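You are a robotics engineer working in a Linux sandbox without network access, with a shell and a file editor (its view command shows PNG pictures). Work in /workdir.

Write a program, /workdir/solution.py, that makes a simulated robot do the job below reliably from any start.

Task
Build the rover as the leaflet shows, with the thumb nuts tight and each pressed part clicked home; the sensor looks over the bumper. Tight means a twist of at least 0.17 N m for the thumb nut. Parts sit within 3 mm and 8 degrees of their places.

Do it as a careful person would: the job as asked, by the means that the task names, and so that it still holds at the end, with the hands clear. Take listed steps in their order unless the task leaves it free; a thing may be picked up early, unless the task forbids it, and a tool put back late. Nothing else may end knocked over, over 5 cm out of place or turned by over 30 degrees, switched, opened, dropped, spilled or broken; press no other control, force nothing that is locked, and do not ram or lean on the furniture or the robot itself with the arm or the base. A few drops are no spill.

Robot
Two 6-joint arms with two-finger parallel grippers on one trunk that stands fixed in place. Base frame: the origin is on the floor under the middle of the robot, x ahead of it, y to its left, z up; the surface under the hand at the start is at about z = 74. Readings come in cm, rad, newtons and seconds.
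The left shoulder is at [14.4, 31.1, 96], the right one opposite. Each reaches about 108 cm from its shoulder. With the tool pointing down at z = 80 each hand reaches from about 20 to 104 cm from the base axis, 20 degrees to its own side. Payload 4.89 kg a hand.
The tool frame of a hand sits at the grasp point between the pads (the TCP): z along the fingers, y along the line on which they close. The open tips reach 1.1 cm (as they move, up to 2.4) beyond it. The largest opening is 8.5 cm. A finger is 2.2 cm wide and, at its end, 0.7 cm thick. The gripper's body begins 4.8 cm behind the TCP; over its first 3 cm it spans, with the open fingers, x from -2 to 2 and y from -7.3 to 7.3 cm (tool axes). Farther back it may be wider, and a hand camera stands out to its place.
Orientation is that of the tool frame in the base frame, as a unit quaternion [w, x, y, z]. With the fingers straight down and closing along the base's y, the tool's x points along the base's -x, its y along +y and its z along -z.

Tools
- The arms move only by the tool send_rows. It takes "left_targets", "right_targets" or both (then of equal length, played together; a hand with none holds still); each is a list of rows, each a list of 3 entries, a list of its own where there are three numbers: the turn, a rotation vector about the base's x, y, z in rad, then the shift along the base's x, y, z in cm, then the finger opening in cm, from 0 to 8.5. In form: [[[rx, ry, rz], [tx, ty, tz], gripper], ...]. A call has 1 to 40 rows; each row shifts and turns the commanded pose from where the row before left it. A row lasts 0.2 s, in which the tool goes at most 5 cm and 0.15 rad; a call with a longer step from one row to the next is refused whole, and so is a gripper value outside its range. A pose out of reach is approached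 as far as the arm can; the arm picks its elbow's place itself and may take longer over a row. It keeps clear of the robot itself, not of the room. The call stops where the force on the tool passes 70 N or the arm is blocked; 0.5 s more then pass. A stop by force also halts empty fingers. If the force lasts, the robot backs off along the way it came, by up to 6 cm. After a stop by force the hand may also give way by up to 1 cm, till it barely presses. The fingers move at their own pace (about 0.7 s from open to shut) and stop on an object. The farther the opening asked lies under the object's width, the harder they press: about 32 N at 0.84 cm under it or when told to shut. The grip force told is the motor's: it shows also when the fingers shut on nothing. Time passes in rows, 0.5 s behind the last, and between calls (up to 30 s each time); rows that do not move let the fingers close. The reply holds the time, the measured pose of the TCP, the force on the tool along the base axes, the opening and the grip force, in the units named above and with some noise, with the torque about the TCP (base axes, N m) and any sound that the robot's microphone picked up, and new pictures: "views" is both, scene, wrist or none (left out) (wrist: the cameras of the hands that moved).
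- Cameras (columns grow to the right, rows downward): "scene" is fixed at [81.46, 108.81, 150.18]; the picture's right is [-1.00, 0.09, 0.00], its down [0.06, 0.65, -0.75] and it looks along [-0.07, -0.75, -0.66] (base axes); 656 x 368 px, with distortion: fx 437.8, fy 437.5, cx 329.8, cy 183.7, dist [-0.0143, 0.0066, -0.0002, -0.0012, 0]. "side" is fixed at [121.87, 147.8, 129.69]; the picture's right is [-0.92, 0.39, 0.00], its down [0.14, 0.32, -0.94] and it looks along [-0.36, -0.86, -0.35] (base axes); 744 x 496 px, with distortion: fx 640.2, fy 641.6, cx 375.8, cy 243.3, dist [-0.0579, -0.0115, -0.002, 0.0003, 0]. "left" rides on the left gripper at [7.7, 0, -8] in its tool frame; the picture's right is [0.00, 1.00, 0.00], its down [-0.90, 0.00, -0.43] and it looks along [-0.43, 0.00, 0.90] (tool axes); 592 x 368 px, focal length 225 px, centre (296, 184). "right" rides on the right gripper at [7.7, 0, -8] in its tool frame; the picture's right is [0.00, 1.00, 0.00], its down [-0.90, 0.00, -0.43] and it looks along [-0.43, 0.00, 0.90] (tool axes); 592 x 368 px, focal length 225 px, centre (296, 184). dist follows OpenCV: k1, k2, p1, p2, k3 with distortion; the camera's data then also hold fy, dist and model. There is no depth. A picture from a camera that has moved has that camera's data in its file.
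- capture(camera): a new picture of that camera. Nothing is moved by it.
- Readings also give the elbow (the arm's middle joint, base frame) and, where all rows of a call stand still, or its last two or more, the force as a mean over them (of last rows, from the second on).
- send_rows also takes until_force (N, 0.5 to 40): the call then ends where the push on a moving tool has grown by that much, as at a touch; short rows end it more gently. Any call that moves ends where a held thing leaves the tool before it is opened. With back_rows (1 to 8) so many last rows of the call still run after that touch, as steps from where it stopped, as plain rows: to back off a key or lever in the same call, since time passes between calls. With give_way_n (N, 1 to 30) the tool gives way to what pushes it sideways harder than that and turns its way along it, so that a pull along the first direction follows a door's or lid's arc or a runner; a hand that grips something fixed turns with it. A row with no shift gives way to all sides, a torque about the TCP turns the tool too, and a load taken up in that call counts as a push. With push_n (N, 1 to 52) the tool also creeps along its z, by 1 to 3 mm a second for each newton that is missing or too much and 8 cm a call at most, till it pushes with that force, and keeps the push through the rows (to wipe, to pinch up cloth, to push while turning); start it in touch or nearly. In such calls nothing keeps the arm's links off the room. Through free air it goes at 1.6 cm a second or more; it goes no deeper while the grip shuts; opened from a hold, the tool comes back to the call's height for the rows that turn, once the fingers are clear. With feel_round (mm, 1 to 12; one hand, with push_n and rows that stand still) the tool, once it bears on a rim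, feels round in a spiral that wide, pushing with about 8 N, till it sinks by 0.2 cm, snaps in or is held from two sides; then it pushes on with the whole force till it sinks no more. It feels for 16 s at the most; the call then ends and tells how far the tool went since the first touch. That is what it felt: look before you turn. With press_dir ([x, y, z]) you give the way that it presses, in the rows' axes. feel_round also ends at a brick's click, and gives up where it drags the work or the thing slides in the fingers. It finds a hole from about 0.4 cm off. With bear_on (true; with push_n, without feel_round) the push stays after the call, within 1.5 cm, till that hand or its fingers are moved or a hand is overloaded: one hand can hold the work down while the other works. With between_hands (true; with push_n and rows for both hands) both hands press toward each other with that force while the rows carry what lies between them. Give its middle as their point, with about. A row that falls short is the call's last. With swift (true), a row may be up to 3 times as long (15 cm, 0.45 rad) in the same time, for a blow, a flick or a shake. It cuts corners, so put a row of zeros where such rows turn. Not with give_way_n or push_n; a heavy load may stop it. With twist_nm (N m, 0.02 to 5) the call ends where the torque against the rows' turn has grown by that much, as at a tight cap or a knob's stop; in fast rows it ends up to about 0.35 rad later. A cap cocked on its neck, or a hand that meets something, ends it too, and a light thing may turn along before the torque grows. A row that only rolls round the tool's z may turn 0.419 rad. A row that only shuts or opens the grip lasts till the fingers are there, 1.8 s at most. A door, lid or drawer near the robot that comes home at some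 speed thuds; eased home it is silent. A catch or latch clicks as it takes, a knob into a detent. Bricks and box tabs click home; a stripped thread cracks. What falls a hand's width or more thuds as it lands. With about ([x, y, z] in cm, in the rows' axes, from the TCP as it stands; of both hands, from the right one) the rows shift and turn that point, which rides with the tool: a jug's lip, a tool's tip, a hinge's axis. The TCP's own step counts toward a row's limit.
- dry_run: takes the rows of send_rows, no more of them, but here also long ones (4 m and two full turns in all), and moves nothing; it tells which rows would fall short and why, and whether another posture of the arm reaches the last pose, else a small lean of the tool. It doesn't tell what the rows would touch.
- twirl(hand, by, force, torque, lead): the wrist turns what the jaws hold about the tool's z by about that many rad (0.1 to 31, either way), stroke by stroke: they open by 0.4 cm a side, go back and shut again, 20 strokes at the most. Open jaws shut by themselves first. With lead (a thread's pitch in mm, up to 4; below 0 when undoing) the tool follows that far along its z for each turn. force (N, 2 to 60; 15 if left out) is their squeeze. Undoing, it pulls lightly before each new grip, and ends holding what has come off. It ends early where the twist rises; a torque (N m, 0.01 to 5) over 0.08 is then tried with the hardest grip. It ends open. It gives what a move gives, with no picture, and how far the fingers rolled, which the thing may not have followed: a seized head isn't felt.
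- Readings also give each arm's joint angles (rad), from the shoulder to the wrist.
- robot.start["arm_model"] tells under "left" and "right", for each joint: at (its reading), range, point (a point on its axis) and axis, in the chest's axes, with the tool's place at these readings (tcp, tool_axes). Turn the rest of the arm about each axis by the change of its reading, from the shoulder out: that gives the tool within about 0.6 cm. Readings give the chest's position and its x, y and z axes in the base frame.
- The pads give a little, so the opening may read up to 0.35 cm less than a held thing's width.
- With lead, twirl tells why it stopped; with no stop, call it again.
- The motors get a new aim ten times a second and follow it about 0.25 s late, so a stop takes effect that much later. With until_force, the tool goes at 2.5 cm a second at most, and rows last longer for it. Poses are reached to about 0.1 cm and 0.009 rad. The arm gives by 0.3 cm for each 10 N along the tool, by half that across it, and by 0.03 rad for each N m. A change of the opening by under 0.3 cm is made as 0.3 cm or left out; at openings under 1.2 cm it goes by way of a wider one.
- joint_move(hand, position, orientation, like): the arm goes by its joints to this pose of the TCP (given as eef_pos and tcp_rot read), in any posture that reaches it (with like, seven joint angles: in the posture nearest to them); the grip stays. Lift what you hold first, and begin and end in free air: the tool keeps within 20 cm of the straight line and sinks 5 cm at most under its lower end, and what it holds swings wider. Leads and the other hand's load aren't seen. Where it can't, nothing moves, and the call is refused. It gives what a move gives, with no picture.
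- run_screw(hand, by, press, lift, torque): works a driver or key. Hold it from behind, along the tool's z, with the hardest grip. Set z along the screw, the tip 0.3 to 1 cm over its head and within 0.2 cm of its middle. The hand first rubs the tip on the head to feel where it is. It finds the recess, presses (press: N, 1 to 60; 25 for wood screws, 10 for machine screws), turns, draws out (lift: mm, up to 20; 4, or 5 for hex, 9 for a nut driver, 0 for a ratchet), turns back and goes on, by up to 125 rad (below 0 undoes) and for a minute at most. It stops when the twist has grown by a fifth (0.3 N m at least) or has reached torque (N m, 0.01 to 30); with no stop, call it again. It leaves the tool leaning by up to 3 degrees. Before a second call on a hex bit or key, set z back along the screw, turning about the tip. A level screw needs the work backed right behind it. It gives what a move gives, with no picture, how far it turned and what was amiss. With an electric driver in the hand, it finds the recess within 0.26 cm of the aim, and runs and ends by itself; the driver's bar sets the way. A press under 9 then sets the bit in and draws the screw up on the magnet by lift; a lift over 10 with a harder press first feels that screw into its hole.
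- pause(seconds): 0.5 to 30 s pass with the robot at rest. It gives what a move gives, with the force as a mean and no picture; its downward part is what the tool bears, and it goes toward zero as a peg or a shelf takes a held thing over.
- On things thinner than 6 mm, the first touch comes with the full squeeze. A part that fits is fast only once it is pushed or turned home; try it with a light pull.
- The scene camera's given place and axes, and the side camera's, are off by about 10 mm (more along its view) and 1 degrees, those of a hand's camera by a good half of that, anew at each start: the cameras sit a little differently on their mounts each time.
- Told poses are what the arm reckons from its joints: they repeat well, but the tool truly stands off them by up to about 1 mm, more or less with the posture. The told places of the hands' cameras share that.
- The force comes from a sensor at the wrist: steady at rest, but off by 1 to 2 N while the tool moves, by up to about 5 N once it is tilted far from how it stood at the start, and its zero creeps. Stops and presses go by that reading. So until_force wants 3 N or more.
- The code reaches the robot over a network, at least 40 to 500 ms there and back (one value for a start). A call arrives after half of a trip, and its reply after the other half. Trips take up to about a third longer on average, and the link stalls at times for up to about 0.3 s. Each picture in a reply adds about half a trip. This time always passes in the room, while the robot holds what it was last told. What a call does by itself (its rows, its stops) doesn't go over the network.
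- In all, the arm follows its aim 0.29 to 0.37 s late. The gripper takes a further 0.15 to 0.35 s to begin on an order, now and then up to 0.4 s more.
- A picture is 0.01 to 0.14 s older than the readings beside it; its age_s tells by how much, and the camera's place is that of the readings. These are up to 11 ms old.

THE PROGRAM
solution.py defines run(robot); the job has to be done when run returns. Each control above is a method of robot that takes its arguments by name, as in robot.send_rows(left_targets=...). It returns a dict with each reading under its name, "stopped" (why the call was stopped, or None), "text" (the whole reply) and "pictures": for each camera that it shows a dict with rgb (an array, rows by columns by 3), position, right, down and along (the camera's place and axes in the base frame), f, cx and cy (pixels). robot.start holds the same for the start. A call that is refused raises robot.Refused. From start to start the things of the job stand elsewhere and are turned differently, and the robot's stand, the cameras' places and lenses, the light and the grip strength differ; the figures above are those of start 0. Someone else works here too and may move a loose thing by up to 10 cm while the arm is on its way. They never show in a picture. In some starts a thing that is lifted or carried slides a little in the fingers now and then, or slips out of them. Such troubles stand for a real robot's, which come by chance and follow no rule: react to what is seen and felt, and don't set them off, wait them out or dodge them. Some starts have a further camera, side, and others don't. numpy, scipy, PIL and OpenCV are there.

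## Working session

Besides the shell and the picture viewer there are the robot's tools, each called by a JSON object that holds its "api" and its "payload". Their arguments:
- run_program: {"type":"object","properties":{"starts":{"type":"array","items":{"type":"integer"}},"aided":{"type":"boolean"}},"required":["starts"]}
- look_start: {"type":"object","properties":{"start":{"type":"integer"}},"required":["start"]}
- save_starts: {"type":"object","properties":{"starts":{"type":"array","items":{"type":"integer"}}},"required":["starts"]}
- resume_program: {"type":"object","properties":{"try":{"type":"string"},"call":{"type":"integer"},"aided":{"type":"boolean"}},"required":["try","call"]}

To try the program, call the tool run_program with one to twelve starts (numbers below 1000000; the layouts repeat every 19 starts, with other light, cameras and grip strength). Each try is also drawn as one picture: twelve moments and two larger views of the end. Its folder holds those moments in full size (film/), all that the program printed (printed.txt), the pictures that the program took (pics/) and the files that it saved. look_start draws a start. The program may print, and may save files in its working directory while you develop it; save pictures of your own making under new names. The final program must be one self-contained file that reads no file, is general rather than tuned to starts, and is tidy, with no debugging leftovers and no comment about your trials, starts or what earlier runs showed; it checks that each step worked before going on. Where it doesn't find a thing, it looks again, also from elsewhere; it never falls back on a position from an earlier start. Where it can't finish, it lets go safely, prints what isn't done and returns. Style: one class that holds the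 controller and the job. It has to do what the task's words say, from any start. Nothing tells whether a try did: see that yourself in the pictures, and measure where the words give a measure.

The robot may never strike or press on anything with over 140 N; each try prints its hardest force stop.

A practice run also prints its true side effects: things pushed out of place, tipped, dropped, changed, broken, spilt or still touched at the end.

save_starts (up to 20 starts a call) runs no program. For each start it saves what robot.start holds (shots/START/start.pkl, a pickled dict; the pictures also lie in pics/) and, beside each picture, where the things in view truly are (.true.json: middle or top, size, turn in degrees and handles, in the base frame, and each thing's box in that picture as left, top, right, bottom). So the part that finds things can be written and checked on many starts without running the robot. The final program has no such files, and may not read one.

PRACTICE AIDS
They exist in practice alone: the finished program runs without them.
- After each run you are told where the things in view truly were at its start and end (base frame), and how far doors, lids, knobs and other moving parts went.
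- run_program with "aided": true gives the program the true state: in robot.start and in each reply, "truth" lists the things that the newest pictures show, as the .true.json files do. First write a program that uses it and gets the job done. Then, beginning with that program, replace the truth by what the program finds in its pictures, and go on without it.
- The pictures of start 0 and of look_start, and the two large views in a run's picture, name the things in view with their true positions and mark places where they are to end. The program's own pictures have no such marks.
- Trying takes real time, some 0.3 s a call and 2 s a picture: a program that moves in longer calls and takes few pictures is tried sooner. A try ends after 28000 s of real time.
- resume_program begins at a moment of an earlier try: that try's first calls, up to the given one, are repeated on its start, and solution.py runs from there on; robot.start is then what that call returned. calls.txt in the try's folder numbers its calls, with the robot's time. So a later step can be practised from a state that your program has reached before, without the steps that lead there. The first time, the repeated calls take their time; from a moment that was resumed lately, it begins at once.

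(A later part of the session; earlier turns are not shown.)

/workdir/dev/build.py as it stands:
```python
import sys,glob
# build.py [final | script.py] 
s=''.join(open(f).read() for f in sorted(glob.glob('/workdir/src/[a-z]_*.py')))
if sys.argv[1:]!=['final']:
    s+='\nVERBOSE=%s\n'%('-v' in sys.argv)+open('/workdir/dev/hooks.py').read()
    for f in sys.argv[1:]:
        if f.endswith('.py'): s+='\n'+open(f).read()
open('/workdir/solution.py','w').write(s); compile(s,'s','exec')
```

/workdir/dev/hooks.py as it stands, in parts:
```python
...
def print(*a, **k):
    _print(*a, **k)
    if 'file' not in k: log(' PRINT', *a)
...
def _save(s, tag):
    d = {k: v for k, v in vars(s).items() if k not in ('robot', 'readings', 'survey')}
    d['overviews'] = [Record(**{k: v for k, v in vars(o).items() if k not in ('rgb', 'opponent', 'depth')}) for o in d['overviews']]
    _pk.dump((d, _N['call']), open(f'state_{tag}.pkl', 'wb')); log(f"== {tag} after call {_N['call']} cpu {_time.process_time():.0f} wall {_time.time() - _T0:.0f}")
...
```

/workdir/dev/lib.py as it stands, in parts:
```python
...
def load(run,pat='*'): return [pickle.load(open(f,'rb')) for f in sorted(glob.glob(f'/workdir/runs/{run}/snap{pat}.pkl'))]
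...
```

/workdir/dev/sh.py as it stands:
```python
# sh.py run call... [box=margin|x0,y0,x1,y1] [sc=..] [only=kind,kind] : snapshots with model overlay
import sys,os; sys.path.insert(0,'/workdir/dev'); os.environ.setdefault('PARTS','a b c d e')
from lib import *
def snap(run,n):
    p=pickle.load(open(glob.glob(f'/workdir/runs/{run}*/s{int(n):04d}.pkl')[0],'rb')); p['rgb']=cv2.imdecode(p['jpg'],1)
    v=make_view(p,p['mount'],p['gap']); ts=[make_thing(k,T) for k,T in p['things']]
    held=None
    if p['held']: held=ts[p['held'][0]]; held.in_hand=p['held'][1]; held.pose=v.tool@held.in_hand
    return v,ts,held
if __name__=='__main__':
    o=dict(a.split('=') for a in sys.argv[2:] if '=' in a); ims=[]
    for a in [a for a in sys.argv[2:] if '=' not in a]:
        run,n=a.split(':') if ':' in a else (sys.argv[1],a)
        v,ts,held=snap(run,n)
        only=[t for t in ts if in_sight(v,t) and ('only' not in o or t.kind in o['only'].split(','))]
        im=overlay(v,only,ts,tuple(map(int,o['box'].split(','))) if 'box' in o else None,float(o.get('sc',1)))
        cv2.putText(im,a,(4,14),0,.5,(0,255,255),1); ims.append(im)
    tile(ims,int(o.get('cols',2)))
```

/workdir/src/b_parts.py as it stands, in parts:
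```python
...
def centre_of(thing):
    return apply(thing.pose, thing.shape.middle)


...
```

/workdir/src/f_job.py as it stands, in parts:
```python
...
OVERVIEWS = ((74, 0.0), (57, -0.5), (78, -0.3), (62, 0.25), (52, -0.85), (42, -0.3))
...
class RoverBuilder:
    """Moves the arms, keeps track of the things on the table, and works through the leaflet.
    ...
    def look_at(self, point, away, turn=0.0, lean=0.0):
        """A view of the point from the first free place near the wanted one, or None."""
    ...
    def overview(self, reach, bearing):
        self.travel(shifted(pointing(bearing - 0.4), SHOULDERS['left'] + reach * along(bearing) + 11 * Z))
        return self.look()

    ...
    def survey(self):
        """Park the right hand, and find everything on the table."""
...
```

View /tmp/a.png

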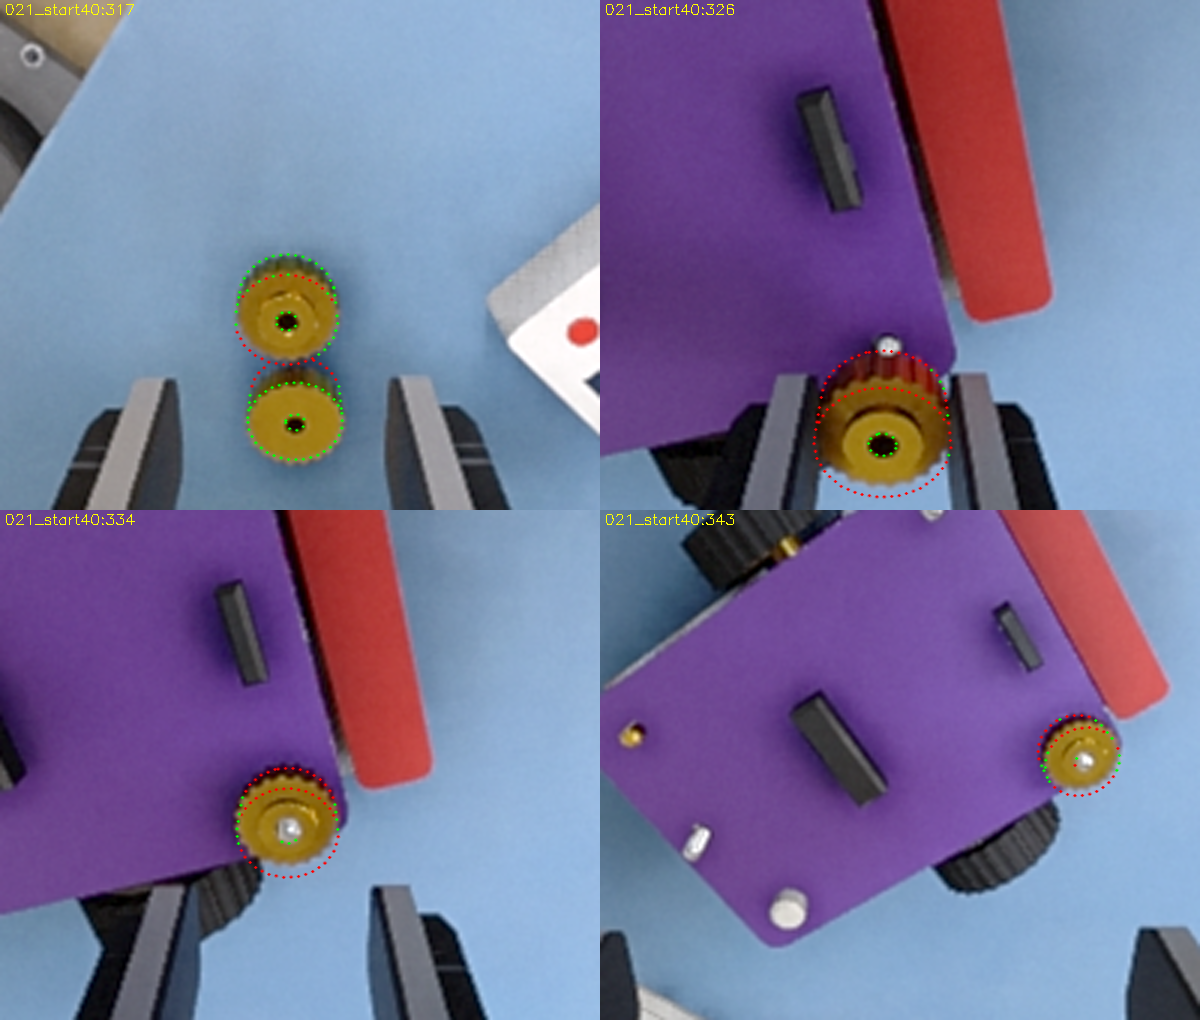

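```bash
cd /workdir; sed -n 575,600p runs/021_start50/log.txt | cut -c1-200; ls runs/021_start50/s04*.pkl | head -12; sed -n 68,84p runs/021_start46/log.txt | cut -c1-160; grep -nE "^==|PRINT|LOST|STRAY| pick |SLID" runs/021_start53/log.txt | cut -c1-200
```

```text
 pick sensor at [43.1   5.78 74.  ] up1.00 w4.2 lean0 spare41.2 roll-0.0
  #398 t1152.8 send_ l n11 [-43.31 -22.03  -4.4 ]  -> [42.99, 5.77, 82.25] F[0.6 0.3 0.3] M[-0.07  0.1   0.02] g5.52/0.0  
  #399 look
 shows sensor True sup0.48 d [-0.02 -0.   -0.  ] r[-0.  -0.   0.2]
  #400 t1154.5 send_ l n1 [ 0.01  0.02 -1.  ]  -> [43.03, 5.81, 81.21] F[ 0.5 -0.2  1. ] M[0.01 0.07 0.03] g5.52/0.0  
  #401 t1156.8 send_ l n7 [-0.  -0.  -3.5] {'until_force': 8} -> [43.04, 5.8, 77.72] F[0.7 0.3 0.4] M[-0.07  0.1   0.03] g5.52/0.0  
  #402 t1158.8 send_ l n1 [0. 0. 0.]  -> [43.04, 5.79, 77.74] F[1.  0.4 0.5] M[-0.09  0.14  0.03] g4.2/31.8  
  #403 t1160.3 send_ l n3 [0. 0. 3.]  -> [43.01, 5.85, 80.72] F[-0.6  0.3 -0.2] M[-0.07 -0.08  0.01] g4.2/32.6  
  #404 t1162.0 send_ l n2 [0.   0.   4.25]  -> [42.98, 5.86, 84.99] F[ 0.2 -0.1 -0.5] M[-0.02  0.04  0.  ] g4.2/31.7  
  #405 t1163.8 send_ l n17 [31.68 28.11  1.1 ]  -> [50.93, 12.87, 85.23] F[ 0.3 -0.3  0.1] M[0.01 0.03 0.02] g3.05/0.1  STOP  the held thing left the tool; the commanded pose is now the 
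 PRINT Setback: the sensor slipped out of the fingers.
  #406 t1165.1 send_ l n1 [0. 0. 0.]  -> [50.95, 12.88, 85.22] F[ 0.1 -0.4 -0.1] M[0.01 0.   0.03] g3.65/0.1  
  #407 t1168.1 send_ l n5 [0.01 0.02 4.99] {'until_force': 15} -> [50.95, 12.87, 90.26] F[ 0.  -0.5  0.6] M[0.03 0.02 0.01] g3.65/0.1  
  #408 t1169.9 send_ l n1 [0. 0. 0.]  -> [50.95, 12.87, 90.25] F[ 0.1 -0.5  0.4] M[0.04 0.03 0.01] g8.52/0.0  
  #409 t1172.6 send_ l n8 [28.5  18.78  2.68]  -> [79.45, 31.73, 92.86] F[ 0.1 -0.6  0.2] M[ 0.05 -0.02  0.03] g8.52/0.0  
  #410 look
 track True sup0.66 d [-0.   -0.03  0.  ] r[-0.   0.   0.2] 
 LOST sensor [50.97 12.83 81.49]
  #411 t1176.8 send_ l n12 [-28.8  -19.06  -2.  ]  -> [50.64, 12.65, 90.82] F[ 0.4 -0.1  0.5] M[-0.01  0.07  0.02] g8.52/0.1  
  #412 look
  #413 t1180.1 send_ l n9 [0.41 0.15 0.  ]  -> [51.06, 12.78, 90.84] F[ 0.6  0.5 -0.3] M[-0.1   0.07  0.02] g8.52/0.0  
  #414 look
  #415 t1183.4 send_ l n9 [-0.03  0.43  0.  ]  -> [51.12, 13.19, 90.82] F[ 0.1  0.3 -0.4] M[-0.07  0.01  0.02] g8.52/0.2  
  #416 look
 STRAY sensor near [50.75 12.95 75.  ] views3 [50.1   7.1  75.09] up0.02 low-0.00 like0.68
 PRINT Setback: the sensor is out of reach.
runs/021_start50/s0410.pkl
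runs/021_start50/s0412.pkl
runs/021_start50/s0414.pkl
runs/021_start50/s0416.pkl
runs/021_start50/s0421.pkl
runs/021_start50/s0423.pkl
runs/021_start50/s0425.pkl
runs/021_start50/s0427.pkl
runs/021_start50/s0432.pkl
runs/021_start50/s0434.pkl
runs/021_start50/s0436.pkl
runs/021_start50/s0438.pkl
 pick motor at [104.04  38.02  74.  ] up1.00 w2.4 lean20 spare1.6 roll-0.5
  #35 t76.9 send_ l n3 [12.33  3.06 -2.59]  -> [101.77, 36.71, 81.16] F[ 0.4 -1.  -0.2] M[0.1  0.05 0.04] g3.72/0.0  
  #36 look
 shows motor False sup0.01 d [-0.44  0.02  0.  ] r[-0.  -0.  -6.3]
 LOST motor [104.04  38.02  74.  ]
  #37 t78.8 send_ l n2 [-1.19  0.07  7.85]  -> [100.67, 36.71, 89.01] F[ 1.1 -0.7  0.1] M[0.05 0.16 0.04] g3.72/0.0  
  #38 t81.9 send_ l n11 [-1.78  8.29  0.  ]  -> [98.9, 45.02, 89.03] F[0.3 0.  0.1] M[ 0.01  0.03 -0.01] g3.72/0.0  
  #39 t82.9 send_ l n1 [ 0.    0.   -0.68]  -> [98.92, 44.94, 88.29] F[0.8 0.3 0.4] M[ 0.02  0.13 -0.04] g3.72/0.0  
  #40 look
  #41 t84.3 send_ l n1 [0.   0.   0.68]  -> [98.93, 44.91, 89.04] F[0.5 0.5 0.5] M[-0.01  0.09 -0.04] g3.72/0.0  
  #42 t86.7 send_ l n7 [ 0.77 -6.84  1.29]  -> [99.67, 38.1, 90.29] F[ 0.3 -0.2  0.4] M[0.01 0.07 0.01] g3.72/0.1  
  #43 look
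  #44 t89.3 send_ l n7 [-1.31 -6.75 -1.29]  -> [98.35, 31.38, 89.08] F[ 0.5 -1.8 -0.7] M[0.19 0.04 0.11] g3.72/0.0  
  #45 t90.3 send_ l n1 [ 0.    0.   -0.68]  -> [98.33, 31.41, 88.36] F[ 1.4 -1.2  0.1] M[0.07 0.2  0.14] g3.72/0.0  
  #46 look
 STRAY motor near [104.06  38.04  75.  ] views3 [112.74  36.74  75.2 ] up1.00 low-0.00 like0.67
 PRINT Setback: the motor is out of reach.
43:== 00_motor after call 18 cpu 17 wall 67
44: pick motor at [90.48 39.67 74.  ] up1.00 w2.4 lean0 spare7.7 roll-0.7
73:== 01_motor after call 38 cpu 18 wall 109
74: pick motor at [101.66  23.62  74.  ] up1.00 w6.75 lean15 spare1.4 roll0.3
93: pick motor at [89.   40.43 74.  ] up1.00 w2.4 lean0 spare9.5 roll-1.4
101: PRINT Setback: the motor slipped out of the fingers.
109: LOST motor [88.87 40.34 77.01]
117: STRAY motor near [88.87 40.36 75.  ] views3 [86.86 35.9  75.2 ] up1.00 low-0.00 like0.54
118: pick motor at [86.86 35.87 74.  ] up1.00 w2.4 lean0 spare11.5 roll-1.5
145:== 02_clip after call 91 cpu 26 wall 204
146: pick clip at [93.04 48.16 74.  ] up1.00 w1.8 lean0 spare4.4 roll1.0
163: pick clip at [88.99 40.46 74.  ] up1.00 w4.2 lean0 spare9.5 roll-1.4
196:== 03_clip after call 128 cpu 28 wall 275
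197: pick clip at [98.71 45.04 74.  ] up1.00 w4.2 lean5 spare1.4 roll-0.6
214: pick clip at [88.96 40.52 74.  ] up1.00 w4.2 lean0 spare9.5 roll0.1
239:== 04_wheel after call 159 cpu 31 wall 349
240: pick wheel at [104.18  50.65  77.62] up1.00 w5.6 lean25 spare1.9 roll-0.5
257: pick wheel at [88.94 40.54 76.8 ] up1.00 w5.6 lean0 spare9.6 roll0.1
289:== 05_wheel after call 196 cpu 35 wall 450
290: pick wheel at [108.68  53.94  77.62] up1.00 w5.6 lean40 spare0.4 roll-0.4
307: pick wheel at [88.95 40.43 76.8 ] up1.00 w5.6 lean0 spare9.6 roll0.7
335:== 06_bumper after call 229 cpu 41 wall 543
336: pick bumper at [84.72 53.27 74.  ] up1.00 w2.2 lean0 spare13.1 roll-0.7
349: load bumper d [-0.04  0.01  0.28] r[ 0.1 -0.1  0. ] true[-0.06  0.05 -0.01] SLID
366:== 07_battery after call 251 cpu 42 wall 590
367: pick battery at [101.13  58.36  74.  ] up1.00 w7.0 lean25 spare1.3 roll1.2
384: pick battery at [88.97 40.44 74.  ] up1.00 w7.0 lean0 spare9.6 roll1.2
405: load battery d [0.03 0.01 0.27] r[-0.3 -0.4  0.1] true[ 0.07  0.08 -0.01] SLID
431:== 08_spacer after call 295 cpu 47 wall 672
432: pick spacer at [55.67 28.2  74.  ] up1.00 w1.6 lean0 spare41.4 roll-0.1
453:== 09_spacer after call 309 cpu 48 wall 704
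454: pick spacer at [60.44 32.25 74.  ] up1.00 w1.6 lean0 spare37.5 roll0.1
475:== 10_spacer after call 323 cpu 50 wall 732
476: pick spacer at [64.27 35.31 74.  ] up1.00 w1.6 lean0 spare34.1 roll-0.0
499:== 11_deck after call 339 cpu 51 wall 770
500: pick deck at [66.13 15.56 75.6 ] up1.00 w1.2 lean0 spare26.7 roll-1.1
509: PRINT Setback: the deck slipped out of the fingers.
516: LOST deck [66.09 15.62 81.98]
523: STRAY deck near [66.09 15.62 75.  ] views3 [65.68 15.94 75.3 ] up-1.00 low0.56 like0.77
524: pick deck at [65.68 15.94 76.04] up-1.00 w1.2 lean5 spare28.1 roll-1.1
530: PRINT Setback: the left hand was stopped: stopped in row 7 (left hand): the force on the tool changed by as much as was asked; the commanded pose now lies on the row's line, as far along as the t
538: LOST deck [65.68 15.93 76.04]
545: STRAY deck near [65.68 15.93 75.  ] views3 [65.68 15.94 76.4 ] up1.00 low1.66 like0.77
546: pick deck at [65.68 15.94 75.66] up1.00 w1.2 lean0 spare27.2 roll-1.1
584:== 12_nut after call 398 cpu 79 wall 927
585: pick nut at [46.02 17.71 74.  ] up1.00 w2.5 lean0 spare46.5 roll-0.0
626:== 13_nut after call 429 cpu 81 wall 1244
627: pick nut at [39.93  7.87 74.  ] up1.00 w2.5 lean0 spare45.1 roll-0.1
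673:== 14_nut after call 464 cpu 83 wall 1556
674: pick nut at [51.97 16.75 74.  ] up1.00 w2.5 lean0 spare40.7 roll0.3
717:== 15_sensor after call 497 cpu 86 wall 1856
718: pick sensor at [45.59  2.96 74.  ] up1.00 w4.2 lean0 spare37.3 roll0.4
742:== 16_controller after call 514 cpu 87 wall 1893
743: pick controller at [54.79 11.59 74.  ] up1.00 w5.6 lean0 spare35.6 roll0.5
769:== 17_beacon after call 533 cpu 89 wall 1947
770: pick beacon at [59.28  5.31 74.  ] up1.00 w2.2 lean0 spare28.2 roll0.0
799:== 18_antenna after call 554 cpu 91 wall 1998
800: pick antenna at [64.83 -8.66 74.  ] up1.00 w1.45 lean0 spare15.0 roll0.1
858: PRINT Setback: the antenna would not go into its place.
882: LOST antenna [82.9  13.32 74.  ]
890: STRAY antenna near [82.9  13.32 75.  ] views3 [83.04 13.29 77.8 ] up1.00 low-0.00 like0.82
891: pick antenna at [83.04 13.29 74.  ] up1.00 w1.45 lean0 spare10.3 roll0.0
915: PRINT The rover is built.
920:== end after call 639 cpu 106 wall 2305
```

```bash
cd /workdir; sed -n 800,915p runs/021_start53/log.txt | grep -vE "look$" | sed -e 's/send_ l //; s/ STOP  the force on the tool changed.*/ TOUCH/; s/M\[[^]]*\] //; s/  */ /g' | cut -c1-170
```

```text
 pick antenna at [64.83 -8.66 74. ] up1.00 w1.45 lean0 spare15.0 roll0.1
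 #555 t1310.2 n10 [-25.98 -35.88 -1.85] -> [64.78, -8.67, 85.08] F[0.6 0.8 1.2] g2.92/0.0 
 #556 t1311.8 n1 [ 0. 0. -2.85] -> [64.79, -8.67, 82.2] F[0.2 0.9 2.1] g2.64/0.1 
 shows antenna True sup0.57 d [0.06 0.04 0. ] r[-0. 0. -0.]
 #558 t1313.0 n1 [ 0.07 0.04 -1. ] -> [64.91, -8.56, 81.18] F[-0.5 -0.2 1.6] g2.64/0.0 
 #559 t1315.1 n7 [-0. -0. -3.5] {'until_force': 8} -> [64.93, -8.57, 77.72] F[-0.2 0.1 1.9] g2.64/0.1 
 #560 t1316.6 n1 [0. 0. 0.] -> [64.93, -8.57, 77.7] F[-0.1 0.2 1.8] g1.48/35.3 
 #561 t1317.9 n3 [0. 0. 3.] -> [64.91, -8.56, 80.75] F[0. 0.6 0.8] g1.48/35.0 
 #562 t1321.8 n15 [21.66 28.61 5.46] -> [86.49, 20.08, 86.07] F[ 0.2 -0.1 1.2] g1.48/34.6 
 #563 t1323.1 n3 [ 0. 0. -1.5] -> [86.48, 20.05, 84.65] F[-0.1 0.1 1.2] g1.48/34.6 
 load antenna d [0.18 0.02 0.01] r[-0. 0. -0.] 
 track True sup0.45 d [-0.04 -0.02 0. ] r[-0. 0. -0.] 
 #565 t1324.6 n1 [0.18 0.06 0.01] -> [86.67, 20.07, 84.62] F[-0.5 -0.1 1.4] g1.48/35.0 
 #566 t1327.1 n10 [ 0. 0. -1.85] {'until_force': 5} -> [86.63, 20.06, 83.56] F[-0.1 0. 2.6] g1.48/34.7 TOUCH
 sink antenna 0.39
 #567 t1328.8 n5 [0 0 0] {'push_n': 7} -> [86.63, 20.06, 83.55] F[-0.9 0.5 7.2] g1.48/34.6 
 #568 t1329.9 n2 [0 0 0] {'push_n': 1} -> [86.63, 20.05, 83.56] F[0. 0.4 2.2] g1.48/35.1 
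 #569 t1331.3 n4 [ 0. 0. -0.79] {'until_force': 5} -> [86.62, 20.05, 83.56] F[0. 0.2 2.8] g1.48/34.9 TOUCH
 sink antenna 0.39
 #570 t1348.6 n5 [0 0 0] {'push_n': 10, 'feel_round': 4} -> [86.66, 20.06, 83.55] F[-1.3 0.6 8.1] g1.48/35.3 {' since the first touch': [0.03, 0.01, 0.0]} 
 #571 t1349.7 n2 [0 0 0] {'push_n': 1} -> [86.66, 20.06, 83.56] F[-0.1 0.6 1.9] g1.48/35.3 
 #572 t1351.0 n4 [ 0. 0. -0.79] {'until_force': 5} -> [86.65, 20.06, 83.56] F[0.3 0.5 2.3] g1.48/34.9 TOUCH
 sink antenna 0.39
 #573 t1352.3 n3 [0. 0. 1.06] -> [86.66, 20.07, 84.57] F[0.4 0.2 0.3] g1.48/34.3 
 #574 t1353.2 n1 [ 0.09 -0.01 0. ] -> [86.74, 20.06, 84.55] F[0.4 0.2 0.4] g1.48/35.0 
 load antenna d [ 0.03 -0. 0.01] r[-0. 0. 0.] 
 track True sup0.44 d [-0.19 0.09 0. ] r[-0. 0. -1.1] 
 #576 t1354.9 n1 [0.07 0.05 0.01] -> [86.85, 20.14, 84.61] F[-0.3 0. 0.9] g1.48/34.3 
 #577 t1356.4 n10 [ 0. 0. -1.83] {'until_force': 5} -> [86.84, 20.11, 84.33] F[0.2 0.3 2. ] g1.48/35.4 TOUCH
 sink antenna 1.15
 #578 t1358.2 n5 [0 0 0] {'push_n': 7} -> [86.84, 20.11, 84.33] F[-0.7 0.6 7.5] g1.48/34.5 
 #579 t1359.3 n2 [0 0 0] {'push_n': 1} -> [86.84, 20.11, 84.33] F[0.2 0.6 1.8] g1.48/34.9 
 #580 t1360.6 n8 [ 0. 0. -1.55] {'until_force': 5} -> [86.84, 20.11, 84.33] F[0.2 0.4 2.4] g1.48/35.0 TOUCH
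 sink antenna 1.15
 #581 t1366.0 n5 [0 0 0] {'push_n': 10, 'feel_round': 4} -> [86.56, 20.08, 83.58] F[0.2 1. 3.4] g1.48/34.8 {' since the first touch': [-0.29, -0.02, -0.77]} STOP it sank 
 #582 t1367.1 n2 [0 0 0] {'push_n': 1} -> [86.53, 20.11, 83.66] F[-0.2 0.6 1.5] g1.48/35.2 
 #583 t1368.5 n5 [ 0. 0. -0.88] {'until_force': 5} -> [86.57, 20.1, 83.58] F[0.3 0. 2. ] g1.48/34.9 TOUCH
 sink antenna 0.40
 #584 t1369.8 n3 [0. 0. 1.05] -> [86.56, 20.09, 84.62] F[0.2 0.7 1. ] g1.48/34.6 
 #585 t1370.7 n1 [0.24 0. 0. ] -> [86.8, 20.09, 84.57] F[-0.1 0.4 1.1] g1.48/35.1 
 load antenna d [-0. 0. 0.01] r[-0. -0. 0.] 
 track True sup0.45 d [-0.02 -0.03 0. ] r[-0. 0. -0.2] 
 #587 t1372.4 n1 [-0.05 0.02 0.01] -> [86.8, 20.08, 84.58] F[-0.1 0.4 0.9] g1.48/35.2 
 #588 t1373.9 n9 [ 0. 0. -1.8] {'until_force': 5} -> [86.82, 20.09, 84.34] F[0.3 0.2 2.6] g1.48/35.0 TOUCH
 sink antenna 1.16
 #589 t1375.7 n5 [0 0 0] {'push_n': 7} -> [86.81, 20.09, 84.34] F[-1.1 0.3 7.2] g1.48/35.1 
 #590 t1376.8 n2 [0 0 0] {'push_n': 1} -> [86.81, 20.09, 84.34] F[0.3 0.1 1.7] g1.48/34.7 
 #591 t1378.1 n8 [ 0. 0. -1.56] {'until_force': 5} -> [86.81, 20.09, 84.34] F[0. 0.1 2.7] g1.48/34.8 TOUCH
 sink antenna 1.16
 #592 t1381.6 n5 [0 0 0] {'push_n': 10, 'feel_round': 4} -> [86.69, 20.11, 83.56] F[-0.9 0.6 2.7] g1.48/34.6 {' since the first touch': [-0.1, 0.03, -0.77]} STOP it sank 
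 #593 t1382.7 n2 [0 0 0] {'push_n': 1} -> [86.7, 20.12, 83.65] F[-0.1 0.1 1. ] g1.48/34.7 
 #594 t1384.0 n5 [ 0. 0. -0.87] {'until_force': 5} -> [86.68, 20.09, 83.56] F[0.1 0.5 2.3] g1.48/35.2 TOUCH
 sink antenna 0.38
 #595 t1385.4 n3 [0. 0. 1.07] -> [86.7, 20.1, 84.62] F[0. 0.3 0. ] g1.48/34.9 
 PRINT Setback: the antenna would not go into its place.
 #596 t1388.1 n5 [0.02 0. 5. ] {'until_force': 15} -> [86.69, 20.1, 89.6] F[-0.1 -0.1 0.3] g1.48/34.9 
 load antenna d [-0.01 0. 0.01] r[-0. -0. 0.] 
 #598 t1391.1 n6 [-3.58 -6.78 -9.89] -> [83.08, 13.31, 79.72] F[ 0. -0.1 1.7] g1.48/35.1 
 load antenna d [-0. 0. 0.] r[-0. -0. 0.] 
 #600 t1392.3 n1 [-0. -0. -1.19] -> [83.13, 13.31, 78.56] F[0. 0.1 0.9] g1.48/34.5 
 #601 t1394.7 n10 [ 0. 0. -1.] {'until_force': 3.5} -> [83.09, 13.31, 78.02] F[0.3 0. 2.3] g1.48/34.8 TOUCH
 #602 t1396.0 n1 [0. 0. 0.] -> [83.09, 13.31, 78.02] F[0.2 0.2 1.9] g2.16/0.1 
 #603 t1397.3 n3 [-0. -0.01 4.5 ] -> [83.13, 13.31, 82.45] F[0.1 0.3 0.3] g2.16/0.1 
 #604 t1399.4 n1 [0. 0. 0.] -> [83.13, 13.3, 82.46] F[0.1 0. 0.5] g8.52/0.1 
 #605 t1401.2 n4 [-0.2 14.24 10.38] -> [82.86, 27.63, 92.84] F[0. 0.1 1.6] g8.52/0.1 
 track True sup0.60 d [0.05 0.03 0. ] r[-0. 0. 0.3] 
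 track True sup0.60 d [-0.01 -0.01 0. ] r[-0. 0. -0.] 
 #608 t1404.1 n5 [ 5.27 -6.55 -2.32] -> [88.19, 21.0, 90.6] F[0.3 0.5 0.8] g8.52/0.0 
 track True sup0.48 d [-0.02 -0. -0. ] r[ 0. 0. -0.1] 
 #610 t1408.1 n12 [-0.69 -2.52 -0. ] -> [87.47, 18.49, 90.58] F[0.3 0.6 0.6] g8.52/0.0 
 track True sup0.61 d [0. 0.03 0. ] r[ 0. -0. 0.2] 
 SITS antenna False sup0.05 d [0.23 0.14 0.06] r[ 0.2 -0.6 -0. ] fast False
 LOST antenna [82.9 13.32 74. ]
 #612 t1410.7 n5 [-4.59 -5.51 0.32] -> [82.86, 13.03, 90.86] F[-0.1 0.3 1.8] g8.52/0.1 
 #614 t1413.6 n9 [0.37 0.23 0. ] -> [83.26, 13.26, 90.91] F[-0.3 0.1 1.1] g8.52/0.1 
 #616 t1416.4 n9 [-0.13 0.42 0. ] -> [83.13, 13.74, 90.81] F[-0.4 0. 1.2] g8.52/0.0 
 #617 t1417.4 n1 [-0.02 -0.13 0.09] -> [83.14, 13.58, 90.96] F[-0.2 0.7 1.1] g8.52/0.1 
 STRAY antenna near [82.9 13.32 75. ] views3 [83.04 13.29 77.8 ] up1.00 low-0.00 like0.82
 pick antenna at [83.04 13.29 74. ] up1.00 w1.45 lean0 spare10.3 roll0.0
 #619 t1426.8 n8 [-0.07 -0.32 -8.75] -> [83.02, 13.3, 82.25] F[-0.1 0.3 2.1] g2.81/0.0 
 shows antenna True sup0.57 d [ 0.03 -0.01 -0. ] r[-0. 0. 0.]
 #621 t1427.9 n1 [ 0.03 -0. -1. ] -> [83.06, 13.27, 81.2] F[ 0.3 -0.1 1.3] g2.81/0.1 
 #622 t1430.0 n7 [-0. -0. -3.5] {'until_force': 8} -> [83.08, 13.29, 77.69] F[0. 0.3 1.8] g2.81/0.1 
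 #623 t1431.6 n1 [0. 0. 0.] -> [83.08, 13.29, 77.71] F[0.2 0.2 1.9] g1.48/35.3 
 #624 t1432.9 n3 [0. 0. 3.] -> [83.06, 13.28, 80.76] F[-0.3 -0.1 0.7] g1.48/34.9 
 #625 t1434.1 n2 [0. 0. 4.35] -> [83.04, 13.28, 85.1] F[-0.1 0.6 0.3] g1.48/35.1 
 #626 t1435.6 n4 [3.56 6.8 1.12] -> [86.6, 20.08, 86.21] F[-0.4 -0.2 0.8] g1.48/34.1 
 #627 t1437.0 n3 [ 0. 0. -1.5] -> [86.6, 20.06, 84.7] F[-0.1 0.2 1.4] g1.48/34.7 
 load antenna d [ 0.02 0.01 -0.01] r[-0.1 -0. -0. ] 
 track True sup0.44 d [-0.02 -0.01 0. ] r[-0. 0. -0.2] 
 #629 t1438.5 n1 [-0. 0. -0.01] -> [86.61, 20.06, 84.72] F[-0.4 0.2 1.6] g1.48/35.2 
 #630 t1441.1 n10 [ 0. 0. -1.95] {'until_force': 5} -> [86.62, 20.06, 83.28] F[0.4 0. 2.8] g1.48/34.6 STOP : the force on the tool changed by as much as was asked; the 
 sink antenna 0.11
 #631 t1442.9 n5 [0 0 0] {'push_n': 20} -> [86.59, 20.09, 83.18] F[-4.1 2.3 17.9] g1.48/34.4 {'heard': 'snap'} 
 #632 t1444.6 n5 [0 0 0] {'push_n': 1} -> [86.59, 20.1, 83.18] F[ 0.7 0. -1. ] g1.48/34.6 
 #633 t1445.9 n1 [0. 0. 0.] -> [86.62, 20.07, 83.24] F[-0.1 0.2 0.7] g2.16/0.1 
 #634 t1447.4 n4 [ 0.04 -0. 4.56] -> [86.64, 20.09, 87.84] F[ 0.4 -0.2 1.1] g2.16/0.2 
 track True sup0.45 d [ 0.02 -0.03 0. ] r[-0. 0. 0.] 
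 SITS antenna True sup0.50 d [ 0.02 -0. 0.01] r[0. 0.1 0. ] fast True
 PRINT The rover is built.
```

```bash
cd /workdir; PARTS='a b c' python3 dev/sh.py x 021_start50:414 021_start46:43 sc=1.6 cols=1
```

```text
(no output)
```

View /tmp/a.png

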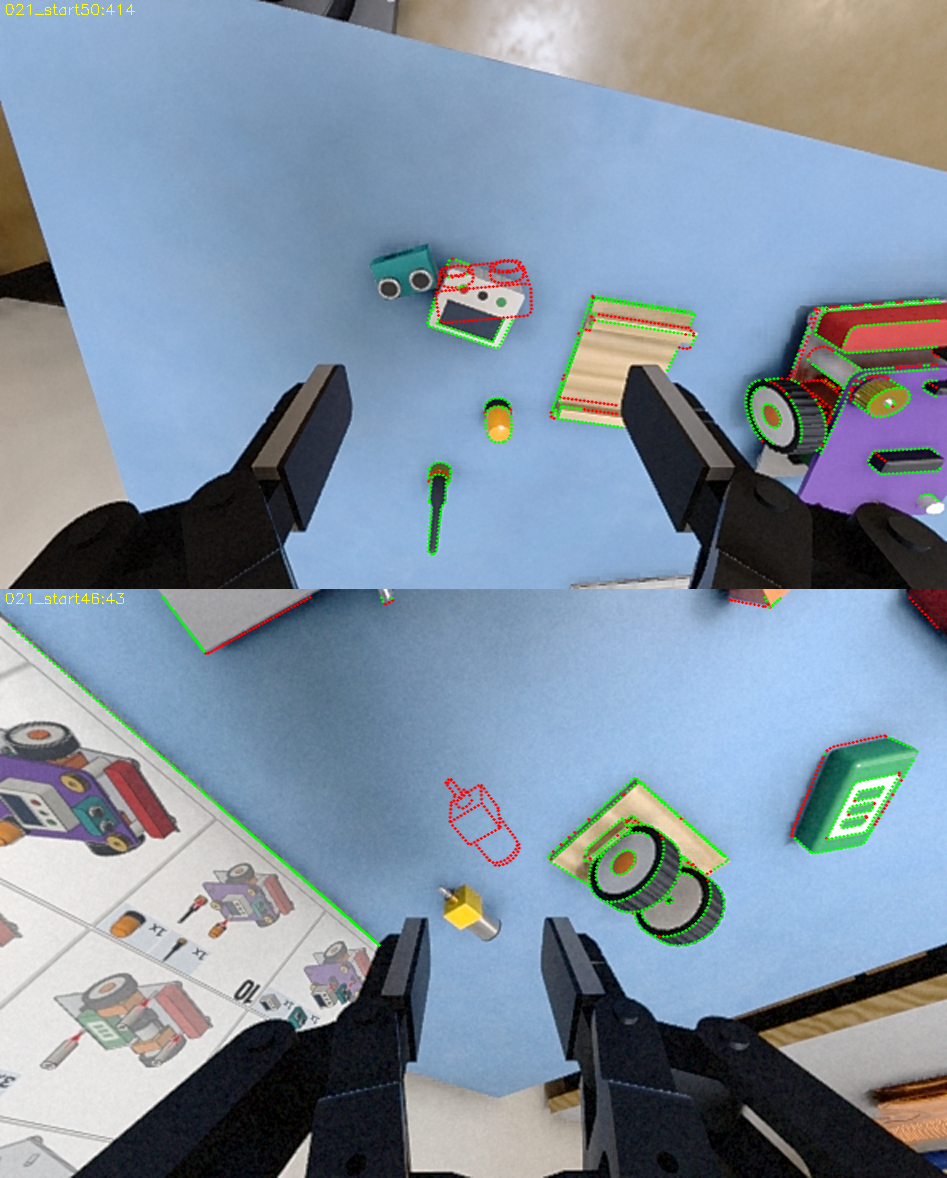

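{"api": "save_starts", "payload": {"starts": [100,101,102,103,104,105,106,107,108,109,110,111,112,113,114,115,116,117,118,119]}}

```text
shots/100: start.pkl, pics/000_scene.true.json, pics/000_right.true.json, pics/000_left.true.json, pics/000_side.true.json
shots/101: start.pkl, pics/000_scene.true.json, pics/000_right.true.json, pics/000_left.true.json, pics/000_side.true.json
shots/102: start.pkl, pics/000_scene.true.json, pics/000_right.true.json, pics/000_left.true.json, pics/000_side.true.json
shots/103: start.pkl, pics/000_scene.true.json, pics/000_right.true.json, pics/000_left.true.json, pics/000_side.true.json
shots/104: start.pkl, pics/000_scene.true.json, pics/000_right.true.json, pics/000_left.true.json, pics/000_side.true.json
shots/105: start.pkl, pics/000_scene.true.json, pics/000_right.true.json, pics/000_left.true.json, pics/000_side.true.json
shots/106: start.pkl, pics/000_scene.true.json, pics/000_right.true.json, pics/000_left.true.json, pics/000_side.true.json
shots/107: start.pkl, pics/000_scene.true.json, pics/000_right.true.json, pics/000_left.true.json, pics/000_side.true.json
shots/108: start.pkl, pics/000_scene.true.json, pics/000_right.true.json, pics/000_left.true.json, pics/000_side.true.json
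shots/109: start.pkl, pics/000_scene.true.json, pics/000_right.true.json, pics/000_left.true.json, pics/000_side.true.json
shots/110: start.pkl, pics/000_scene.true.json, pics/000_right.true.json, pics/000_left.true.json, pics/000_side.true.json
shots/111: start.pkl, pics/000_scene.true.json, pics/000_right.true.json, pics/000_left.true.json, pics/000_side.true.json
shots/112: start.pkl, pics/000_scene.true.json, pics/000_right.true.json, pics/000_left.true.json, pics/000_side.true.json
shots/113: start.pkl, pics/000_scene.true.json, pics/000_right.true.json, pics/000_left.true.json, pics/000_side.true.json
shots/114: start.pkl, pics/000_scene.true.json, pics/000_right.true.json, pics/000_left.true.json, pics/000_side.true.json
shots/115: start.pkl, pics/000_scene.true.json, pics/000_right.true.json, pics/000_left.true.json, pics/000_side.true.json
shots/116: start.pkl, pics/000_scene.true.json, pics/000_right.true.json, pics/000_left.true.json, pics/000_side.true.json
shots/117: start.pkl, pics/000_scene.true.json, pics/000_right.true.json, pics/000_left.true.json, pics/000_side.true.json
shots/118: start.pkl, pics/000_scene.true.json, pics/000_right.true.json, pics/000_left.true.json, pics/000_side.true.json
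shots/119: start.pkl, pics/000_scene.true.json, pics/000_right.true.json, pics/000_left.true.json, pics/000_side.true.json
```

{"api": "save_starts", "payload": {"starts": [120,121,122,123,124,125,126,127,128,129,130,131,132,133,134,135,136,137,138,139]}}

```text
shots/120: start.pkl, pics/000_scene.true.json, pics/000_right.true.json, pics/000_left.true.json, pics/000_side.true.json
shots/121: start.pkl, pics/000_scene.true.json, pics/000_right.true.json, pics/000_left.true.json, pics/000_side.true.json
shots/122: start.pkl, pics/000_scene.true.json, pics/000_right.true.json, pics/000_left.true.json, pics/000_side.true.json
shots/123: start.pkl, pics/000_scene.true.json, pics/000_right.true.json, pics/000_left.true.json, pics/000_side.true.json
shots/124: start.pkl, pics/000_scene.true.json, pics/000_right.true.json, pics/000_left.true.json, pics/000_side.true.json
shots/125: start.pkl, pics/000_scene.true.json, pics/000_right.true.json, pics/000_left.true.json, pics/000_side.true.json
shots/126: start.pkl, pics/000_scene.true.json, pics/000_right.true.json, pics/000_left.true.json, pics/000_side.true.json
shots/127: start.pkl, pics/000_scene.true.json, pics/000_right.true.json, pics/000_left.true.json, pics/000_side.true.json
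shots/128: start.pkl, pics/000_scene.true.json, pics/000_right.true.json, pics/000_left.true.json, pics/000_side.true.json
shots/129: start.pkl, pics/000_scene.true.json, pics/000_right.true.json, pics/000_left.true.json, pics/000_side.true.json
shots/130: start.pkl, pics/000_scene.true.json, pics/000_right.true.json, pics/000_left.true.json, pics/000_side.true.json
shots/131: start.pkl, pics/000_scene.true.json, pics/000_right.true.json, pics/000_left.true.json, pics/000_side.true.json
shots/132: start.pkl, pics/000_scene.true.json, pics/000_right.true.json, pics/000_left.true.json, pics/000_side.true.json
shots/133: start.pkl, pics/000_scene.true.json, pics/000_right.true.json, pics/000_left.true.json, pics/000_side.true.json
shots/134: start.pkl, pics/000_scene.true.json, pics/000_right.true.json, pics/000_left.true.json, pics/000_side.true.json
shots/135: start.pkl, pics/000_scene.true.json, pics/000_right.true.json, pics/000_left.true.json, pics/000_side.true.json
shots/136: start.pkl, pics/000_scene.true.json, pics/000_right.true.json, pics/000_left.true.json, pics/000_side.true.json
shots/137: start.pkl, pics/000_scene.true.json, pics/000_right.true.json, pics/000_left.true.json, pics/000_side.true.json
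shots/138: start.pkl, pics/000_scene.true.json, pics/000_right.true.json, pics/000_left.true.json, pics/000_side.true.json
shots/139: start.pkl, pics/000_scene.true.json, pics/000_right.true.json, pics/000_left.true.json, pics/000_side.true.json
```

{"api": "save_starts", "payload": {"starts": [140,141,142,143,144,145,146,147,148,149,150,151,152,153,154,155,156,157,158,159]}}

```text
shots/140: start.pkl, pics/000_scene.true.json, pics/000_right.true.json, pics/000_left.true.json, pics/000_side.true.json
shots/141: start.pkl, pics/000_scene.true.json, pics/000_right.true.json, pics/000_left.true.json, pics/000_side.true.json
shots/142: start.pkl, pics/000_scene.true.json, pics/000_right.true.json, pics/000_left.true.json, pics/000_side.true.json
shots/143: start.pkl, pics/000_scene.true.json, pics/000_right.true.json, pics/000_left.true.json, pics/000_side.true.json
shots/144: start.pkl, pics/000_scene.true.json, pics/000_right.true.json, pics/000_left.true.json, pics/000_side.true.json
shots/145: start.pkl, pics/000_scene.true.json, pics/000_right.true.json, pics/000_left.true.json, pics/000_side.true.json
shots/146: start.pkl, pics/000_scene.true.json, pics/000_right.true.json, pics/000_left.true.json, pics/000_side.true.json
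shots/147: start.pkl, pics/000_scene.true.json, pics/000_right.true.json, pics/000_left.true.json, pics/000_side.true.json
shots/148: start.pkl, pics/000_scene.true.json, pics/000_right.true.json, pics/000_left.true.json, pics/000_side.true.json
shots/149: start.pkl, pics/000_scene.true.json, pics/000_right.true.json, pics/000_left.true.json, pics/000_side.true.json
shots/150: start.pkl, pics/000_scene.true.json, pics/000_right.true.json, pics/000_left.true.json, pics/000_side.true.json
shots/151: start.pkl, pics/000_scene.true.json, pics/000_right.true.json, pics/000_left.true.json, pics/000_side.true.json
shots/152: start.pkl, pics/000_scene.true.json, pics/000_right.true.json, pics/000_left.true.json, pics/000_side.true.json
shots/153: start.pkl, pics/000_scene.true.json, pics/000_right.true.json, pics/000_left.true.json, pics/000_side.true.json
shots/154: start.pkl, pics/000_scene.true.json, pics/000_right.true.json, pics/000_left.true.json, pics/000_side.true.json
shots/155: start.pkl, pics/000_scene.true.json, pics/000_right.true.json, pics/000_left.true.json, pics/000_side.true.json
shots/156: start.pkl, pics/000_scene.true.json, pics/000_right.true.json, pics/000_left.true.json, pics/000_side.true.json
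shots/157: start.pkl, pics/000_scene.true.json, pics/000_right.true.json, pics/000_left.true.json, pics/000_side.true.json
shots/158: start.pkl, pics/000_scene.true.json, pics/000_right.true.json, pics/000_left.true.json, pics/000_side.true.json
shots/159: start.pkl, pics/000_scene.true.json, pics/000_right.true.json, pics/000_left.true.json, pics/000_side.true.json
```

```bash
cd /workdir; cat dev/lib.py; python3 - <<'E'
import pickle,glob,numpy as np,cv2
rows=[];ims={}
for d in sorted(glob.glob('shots/*'),key=lambda s:int(s.split('/')[1])):
    n=int(d.split('/')[1]); s=pickle.load(open(d+'/start.pkl','rb')); rgb=np.ascontiguousarray(s['pictures']['left']['rgb'])
    h,sa,v=cv2.split(cv2.cvtColor(rgb,cv2.COLOR_RGB2HSV))
    t=(h>85)&(h<125)&(sa>25)&(v>70)
    m=np.median(rgb[t],axis=0); clip=(rgb[t][:,2]>=252).mean()
    rows.append((n,*m,clip,t.mean())); ims[n]=rgb
R=np.array(rows); np.set_printoptions(precision=2,suppress=True,linewidth=200)
print(len(R)); 
for name,val in (('G',R[:,2]),('R/G',R[:,1]/R[:,2]),('B/G',R[:,3]/R[:,2]),('clip',R[:,4])):
    o=val.argsort(); print(name,np.percentile(val,[0,5,25,50,75,95,100]),R[o[:3],0],R[o[-3:],0])
o=R[:,2].argsort(); pick=[*R[o[:3],0],*R[o[-5:],0],*R[(R[:,1]/R[:,2]).argsort()[[0,1,-1,-2]],0]]
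T=[cv2.putText(cv2.resize(ims[int(n)],None,fx=.67,fy=.67),str(int(n)),(5,20),0,.7,(255,255,0),2) for n in pick]
cv2.imwrite('/tmp/a.png',np.vstack([np.hstack(T[i:i+3]) for i in range(0,12,3)])[...,::-1])
E
```

```text
import glob,pickle,sys,time,json,os
def src(*names): return ''.join(open(f).read() for n in names for f in sorted(glob.glob(f'/workdir/src/{n}*.py')))
exec(compile(src(*os.environ.get('PARTS','a b c d e').split()),'src','exec'))
np.set_printoptions(precision=3,suppress=True,linewidth=170)
def load(run,pat='*'): return [pickle.load(open(f,'rb')) for f in sorted(glob.glob(f'/workdir/runs/{run}/snap{pat}.pkl'))]
def overlay(view,things,others=(),box=None,sc=3,gamma=.75):
    es=[e for e in (expected_edges(view,t,list(things)+list(others)) for t in things) if len(e.points)]
    if box is None: box=(0,0,*view.size)
    elif isinstance(box,int):
        p=es[0].pixels; lo=np.maximum(p.min(0)-box,0).astype(int); hi=(p.max(0)+box).astype(int); box=(*lo,*hi)
    im=np.clip(view.rgb[box[1]:box[3],box[0]:box[2],::-1],0,255); im=(255*(im/255)**gamma).astype(np.uint8)
    if sc>20: sc=sc/max(im.shape[:2])
    im=cv2.resize(im,None,fx=sc,fy=sc,interpolation=cv2.INTER_CUBIC)
    for e in es:
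        search_edges(e,2); w=(e.score*np.exp(-.5*(e.place/.8)**2)).max(1)
        for p,k in zip(e.pixels,w):
            cv2.circle(im,tuple((((p-box[:2]+.5)*sc-.5)*16).astype(int)),14,(0,255,0) if k>.2 else (0,0,255),-1,cv2.LINE_AA,4)
    return im
def tile(ims,cols,path='/tmp/a.png'):
    h=max(i.shape[0] for i in ims); w=max(i.shape[1] for i in ims)
    ims=[cv2.copyMakeBorder(i,0,h-i.shape[0],0,w-i.shape[1],0) for i in ims]
    while len(ims)%cols: ims.append(np.zeros_like(ims[0]))
    cv2.imwrite(path,np.vstack([np.hstack(ims[i:i+cols]) for i in range(0,len(ims),cols)]))
KIND={'rover chassis':'chassis','gear motor':'motor','rover battery':'battery','spacer':'spacer','rover deck':'deck','motor clip':'clip','rover wheel':'wheel','bumper':'bumper','thumb nut':'nut'}
def true_things(truth):
    out=[]
    for t in truth:
        k=KIND[t['name']]; x,y,z=t['centre']; yaw=np.radians(t['yaw']); z0=t['foot_top_z'][0]
        T=upright(x,y,z0,yaw)
        if k=='chassis': T=T@frame((0,-.35,0))
        if k=='wheel': T=upright(x,y,z,yaw+np.pi/2)
        out.append(make_thing(k,T))
    return out
79
G [117.  132.  142.5 157.  171.  188.1 206. ] [150.  17.  18.] [148. 132. 143.]
R/G [0.54 0.7  0.72 0.74 0.76 0.79 0.81] [157. 155. 136.] [145.  14.   2.]
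B/G [1.18 1.21 1.26 1.29 1.32 1.35 1.48] [  2.  14. 141.] [104. 130. 157.]
clip [0.   0.   0.   0.   0.   0.44 0.69] [1. 2. 6.] [157. 143. 148.]
```

View /tmp/a.png

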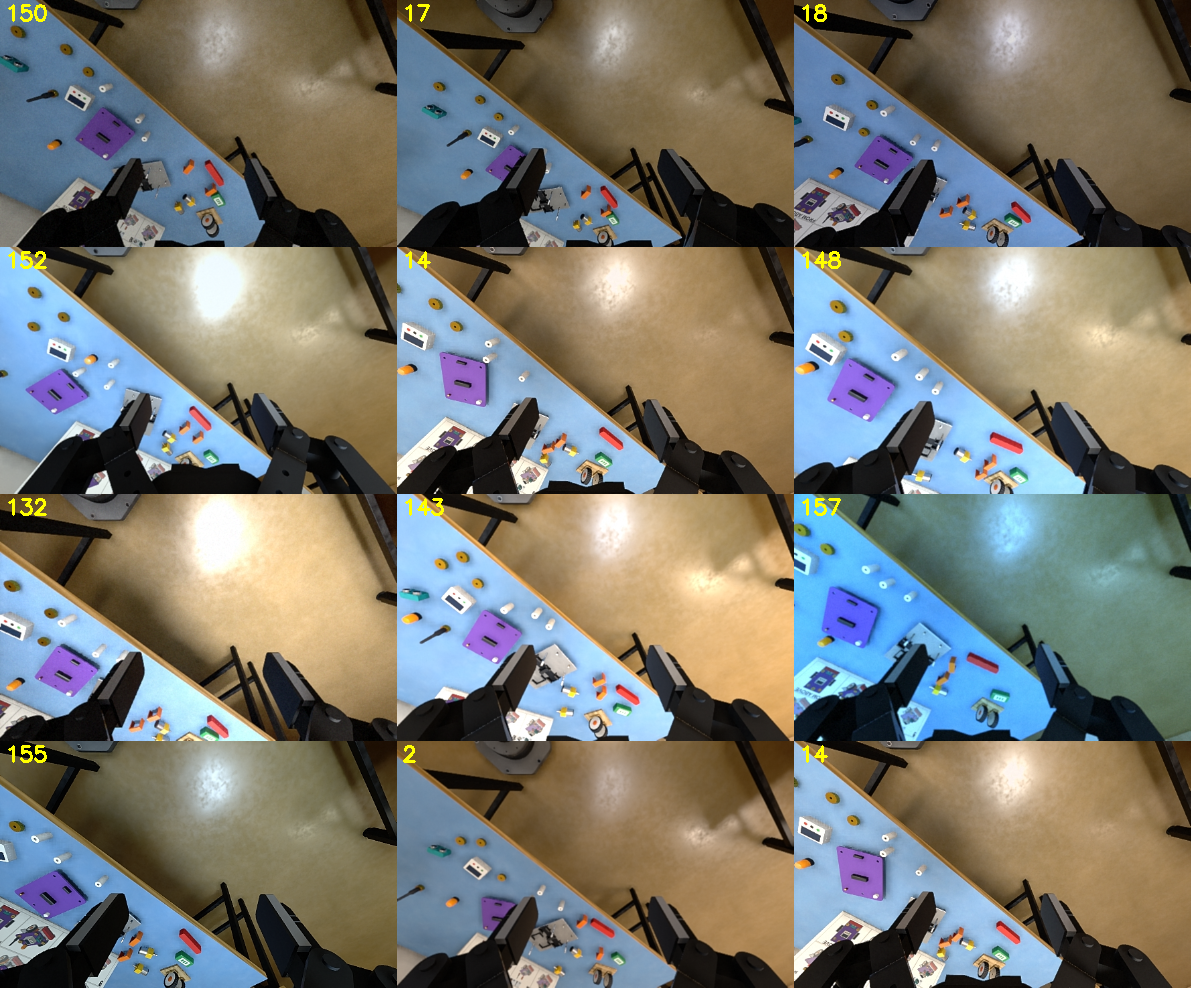

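```bash
cd /workdir; cp -r src src_bak3; cat > /tmp/sweep.py <<'E'
def run(robot):
    global LIKELY
    LIKELY = 0.3
    b = RoverBuilder(robot); pts = []
    look0 = b.look
    def look():
        v = look0()
        for t in b.readings.get('truth') or []: pts.append(np.array(t['centre']))
        for t in b.things: t.lost = False
        return v
    b.look = look
    try: b.survey()
    except RuntimeError as e: print('survey', e)
    _save(b, 'survey')
    for o in OVERVIEWS[2:]:
        try: b.overview(*o)
        except RuntimeError as e: print('over', e)
    _save(b, 'over')
    todo = [centre_of(t) for t in b.things if t.kind not in ('leaflet', 'chassis')] + list(pts)
    done = []
    for p in sorted(todo, key=lambda p: p[1]):
        if all(np.linalg.norm((p - q)[:2]) > 8 for q in done):
            done.append(p)
            try: b.look_at(np.array([p[0], p[1], 75.5]), 23)
            except RuntimeError as e: print('close', e)
    _save(b, 'end')
E
python3 dev/build.py /tmp/sweep.py
```

```text
(no output)
```

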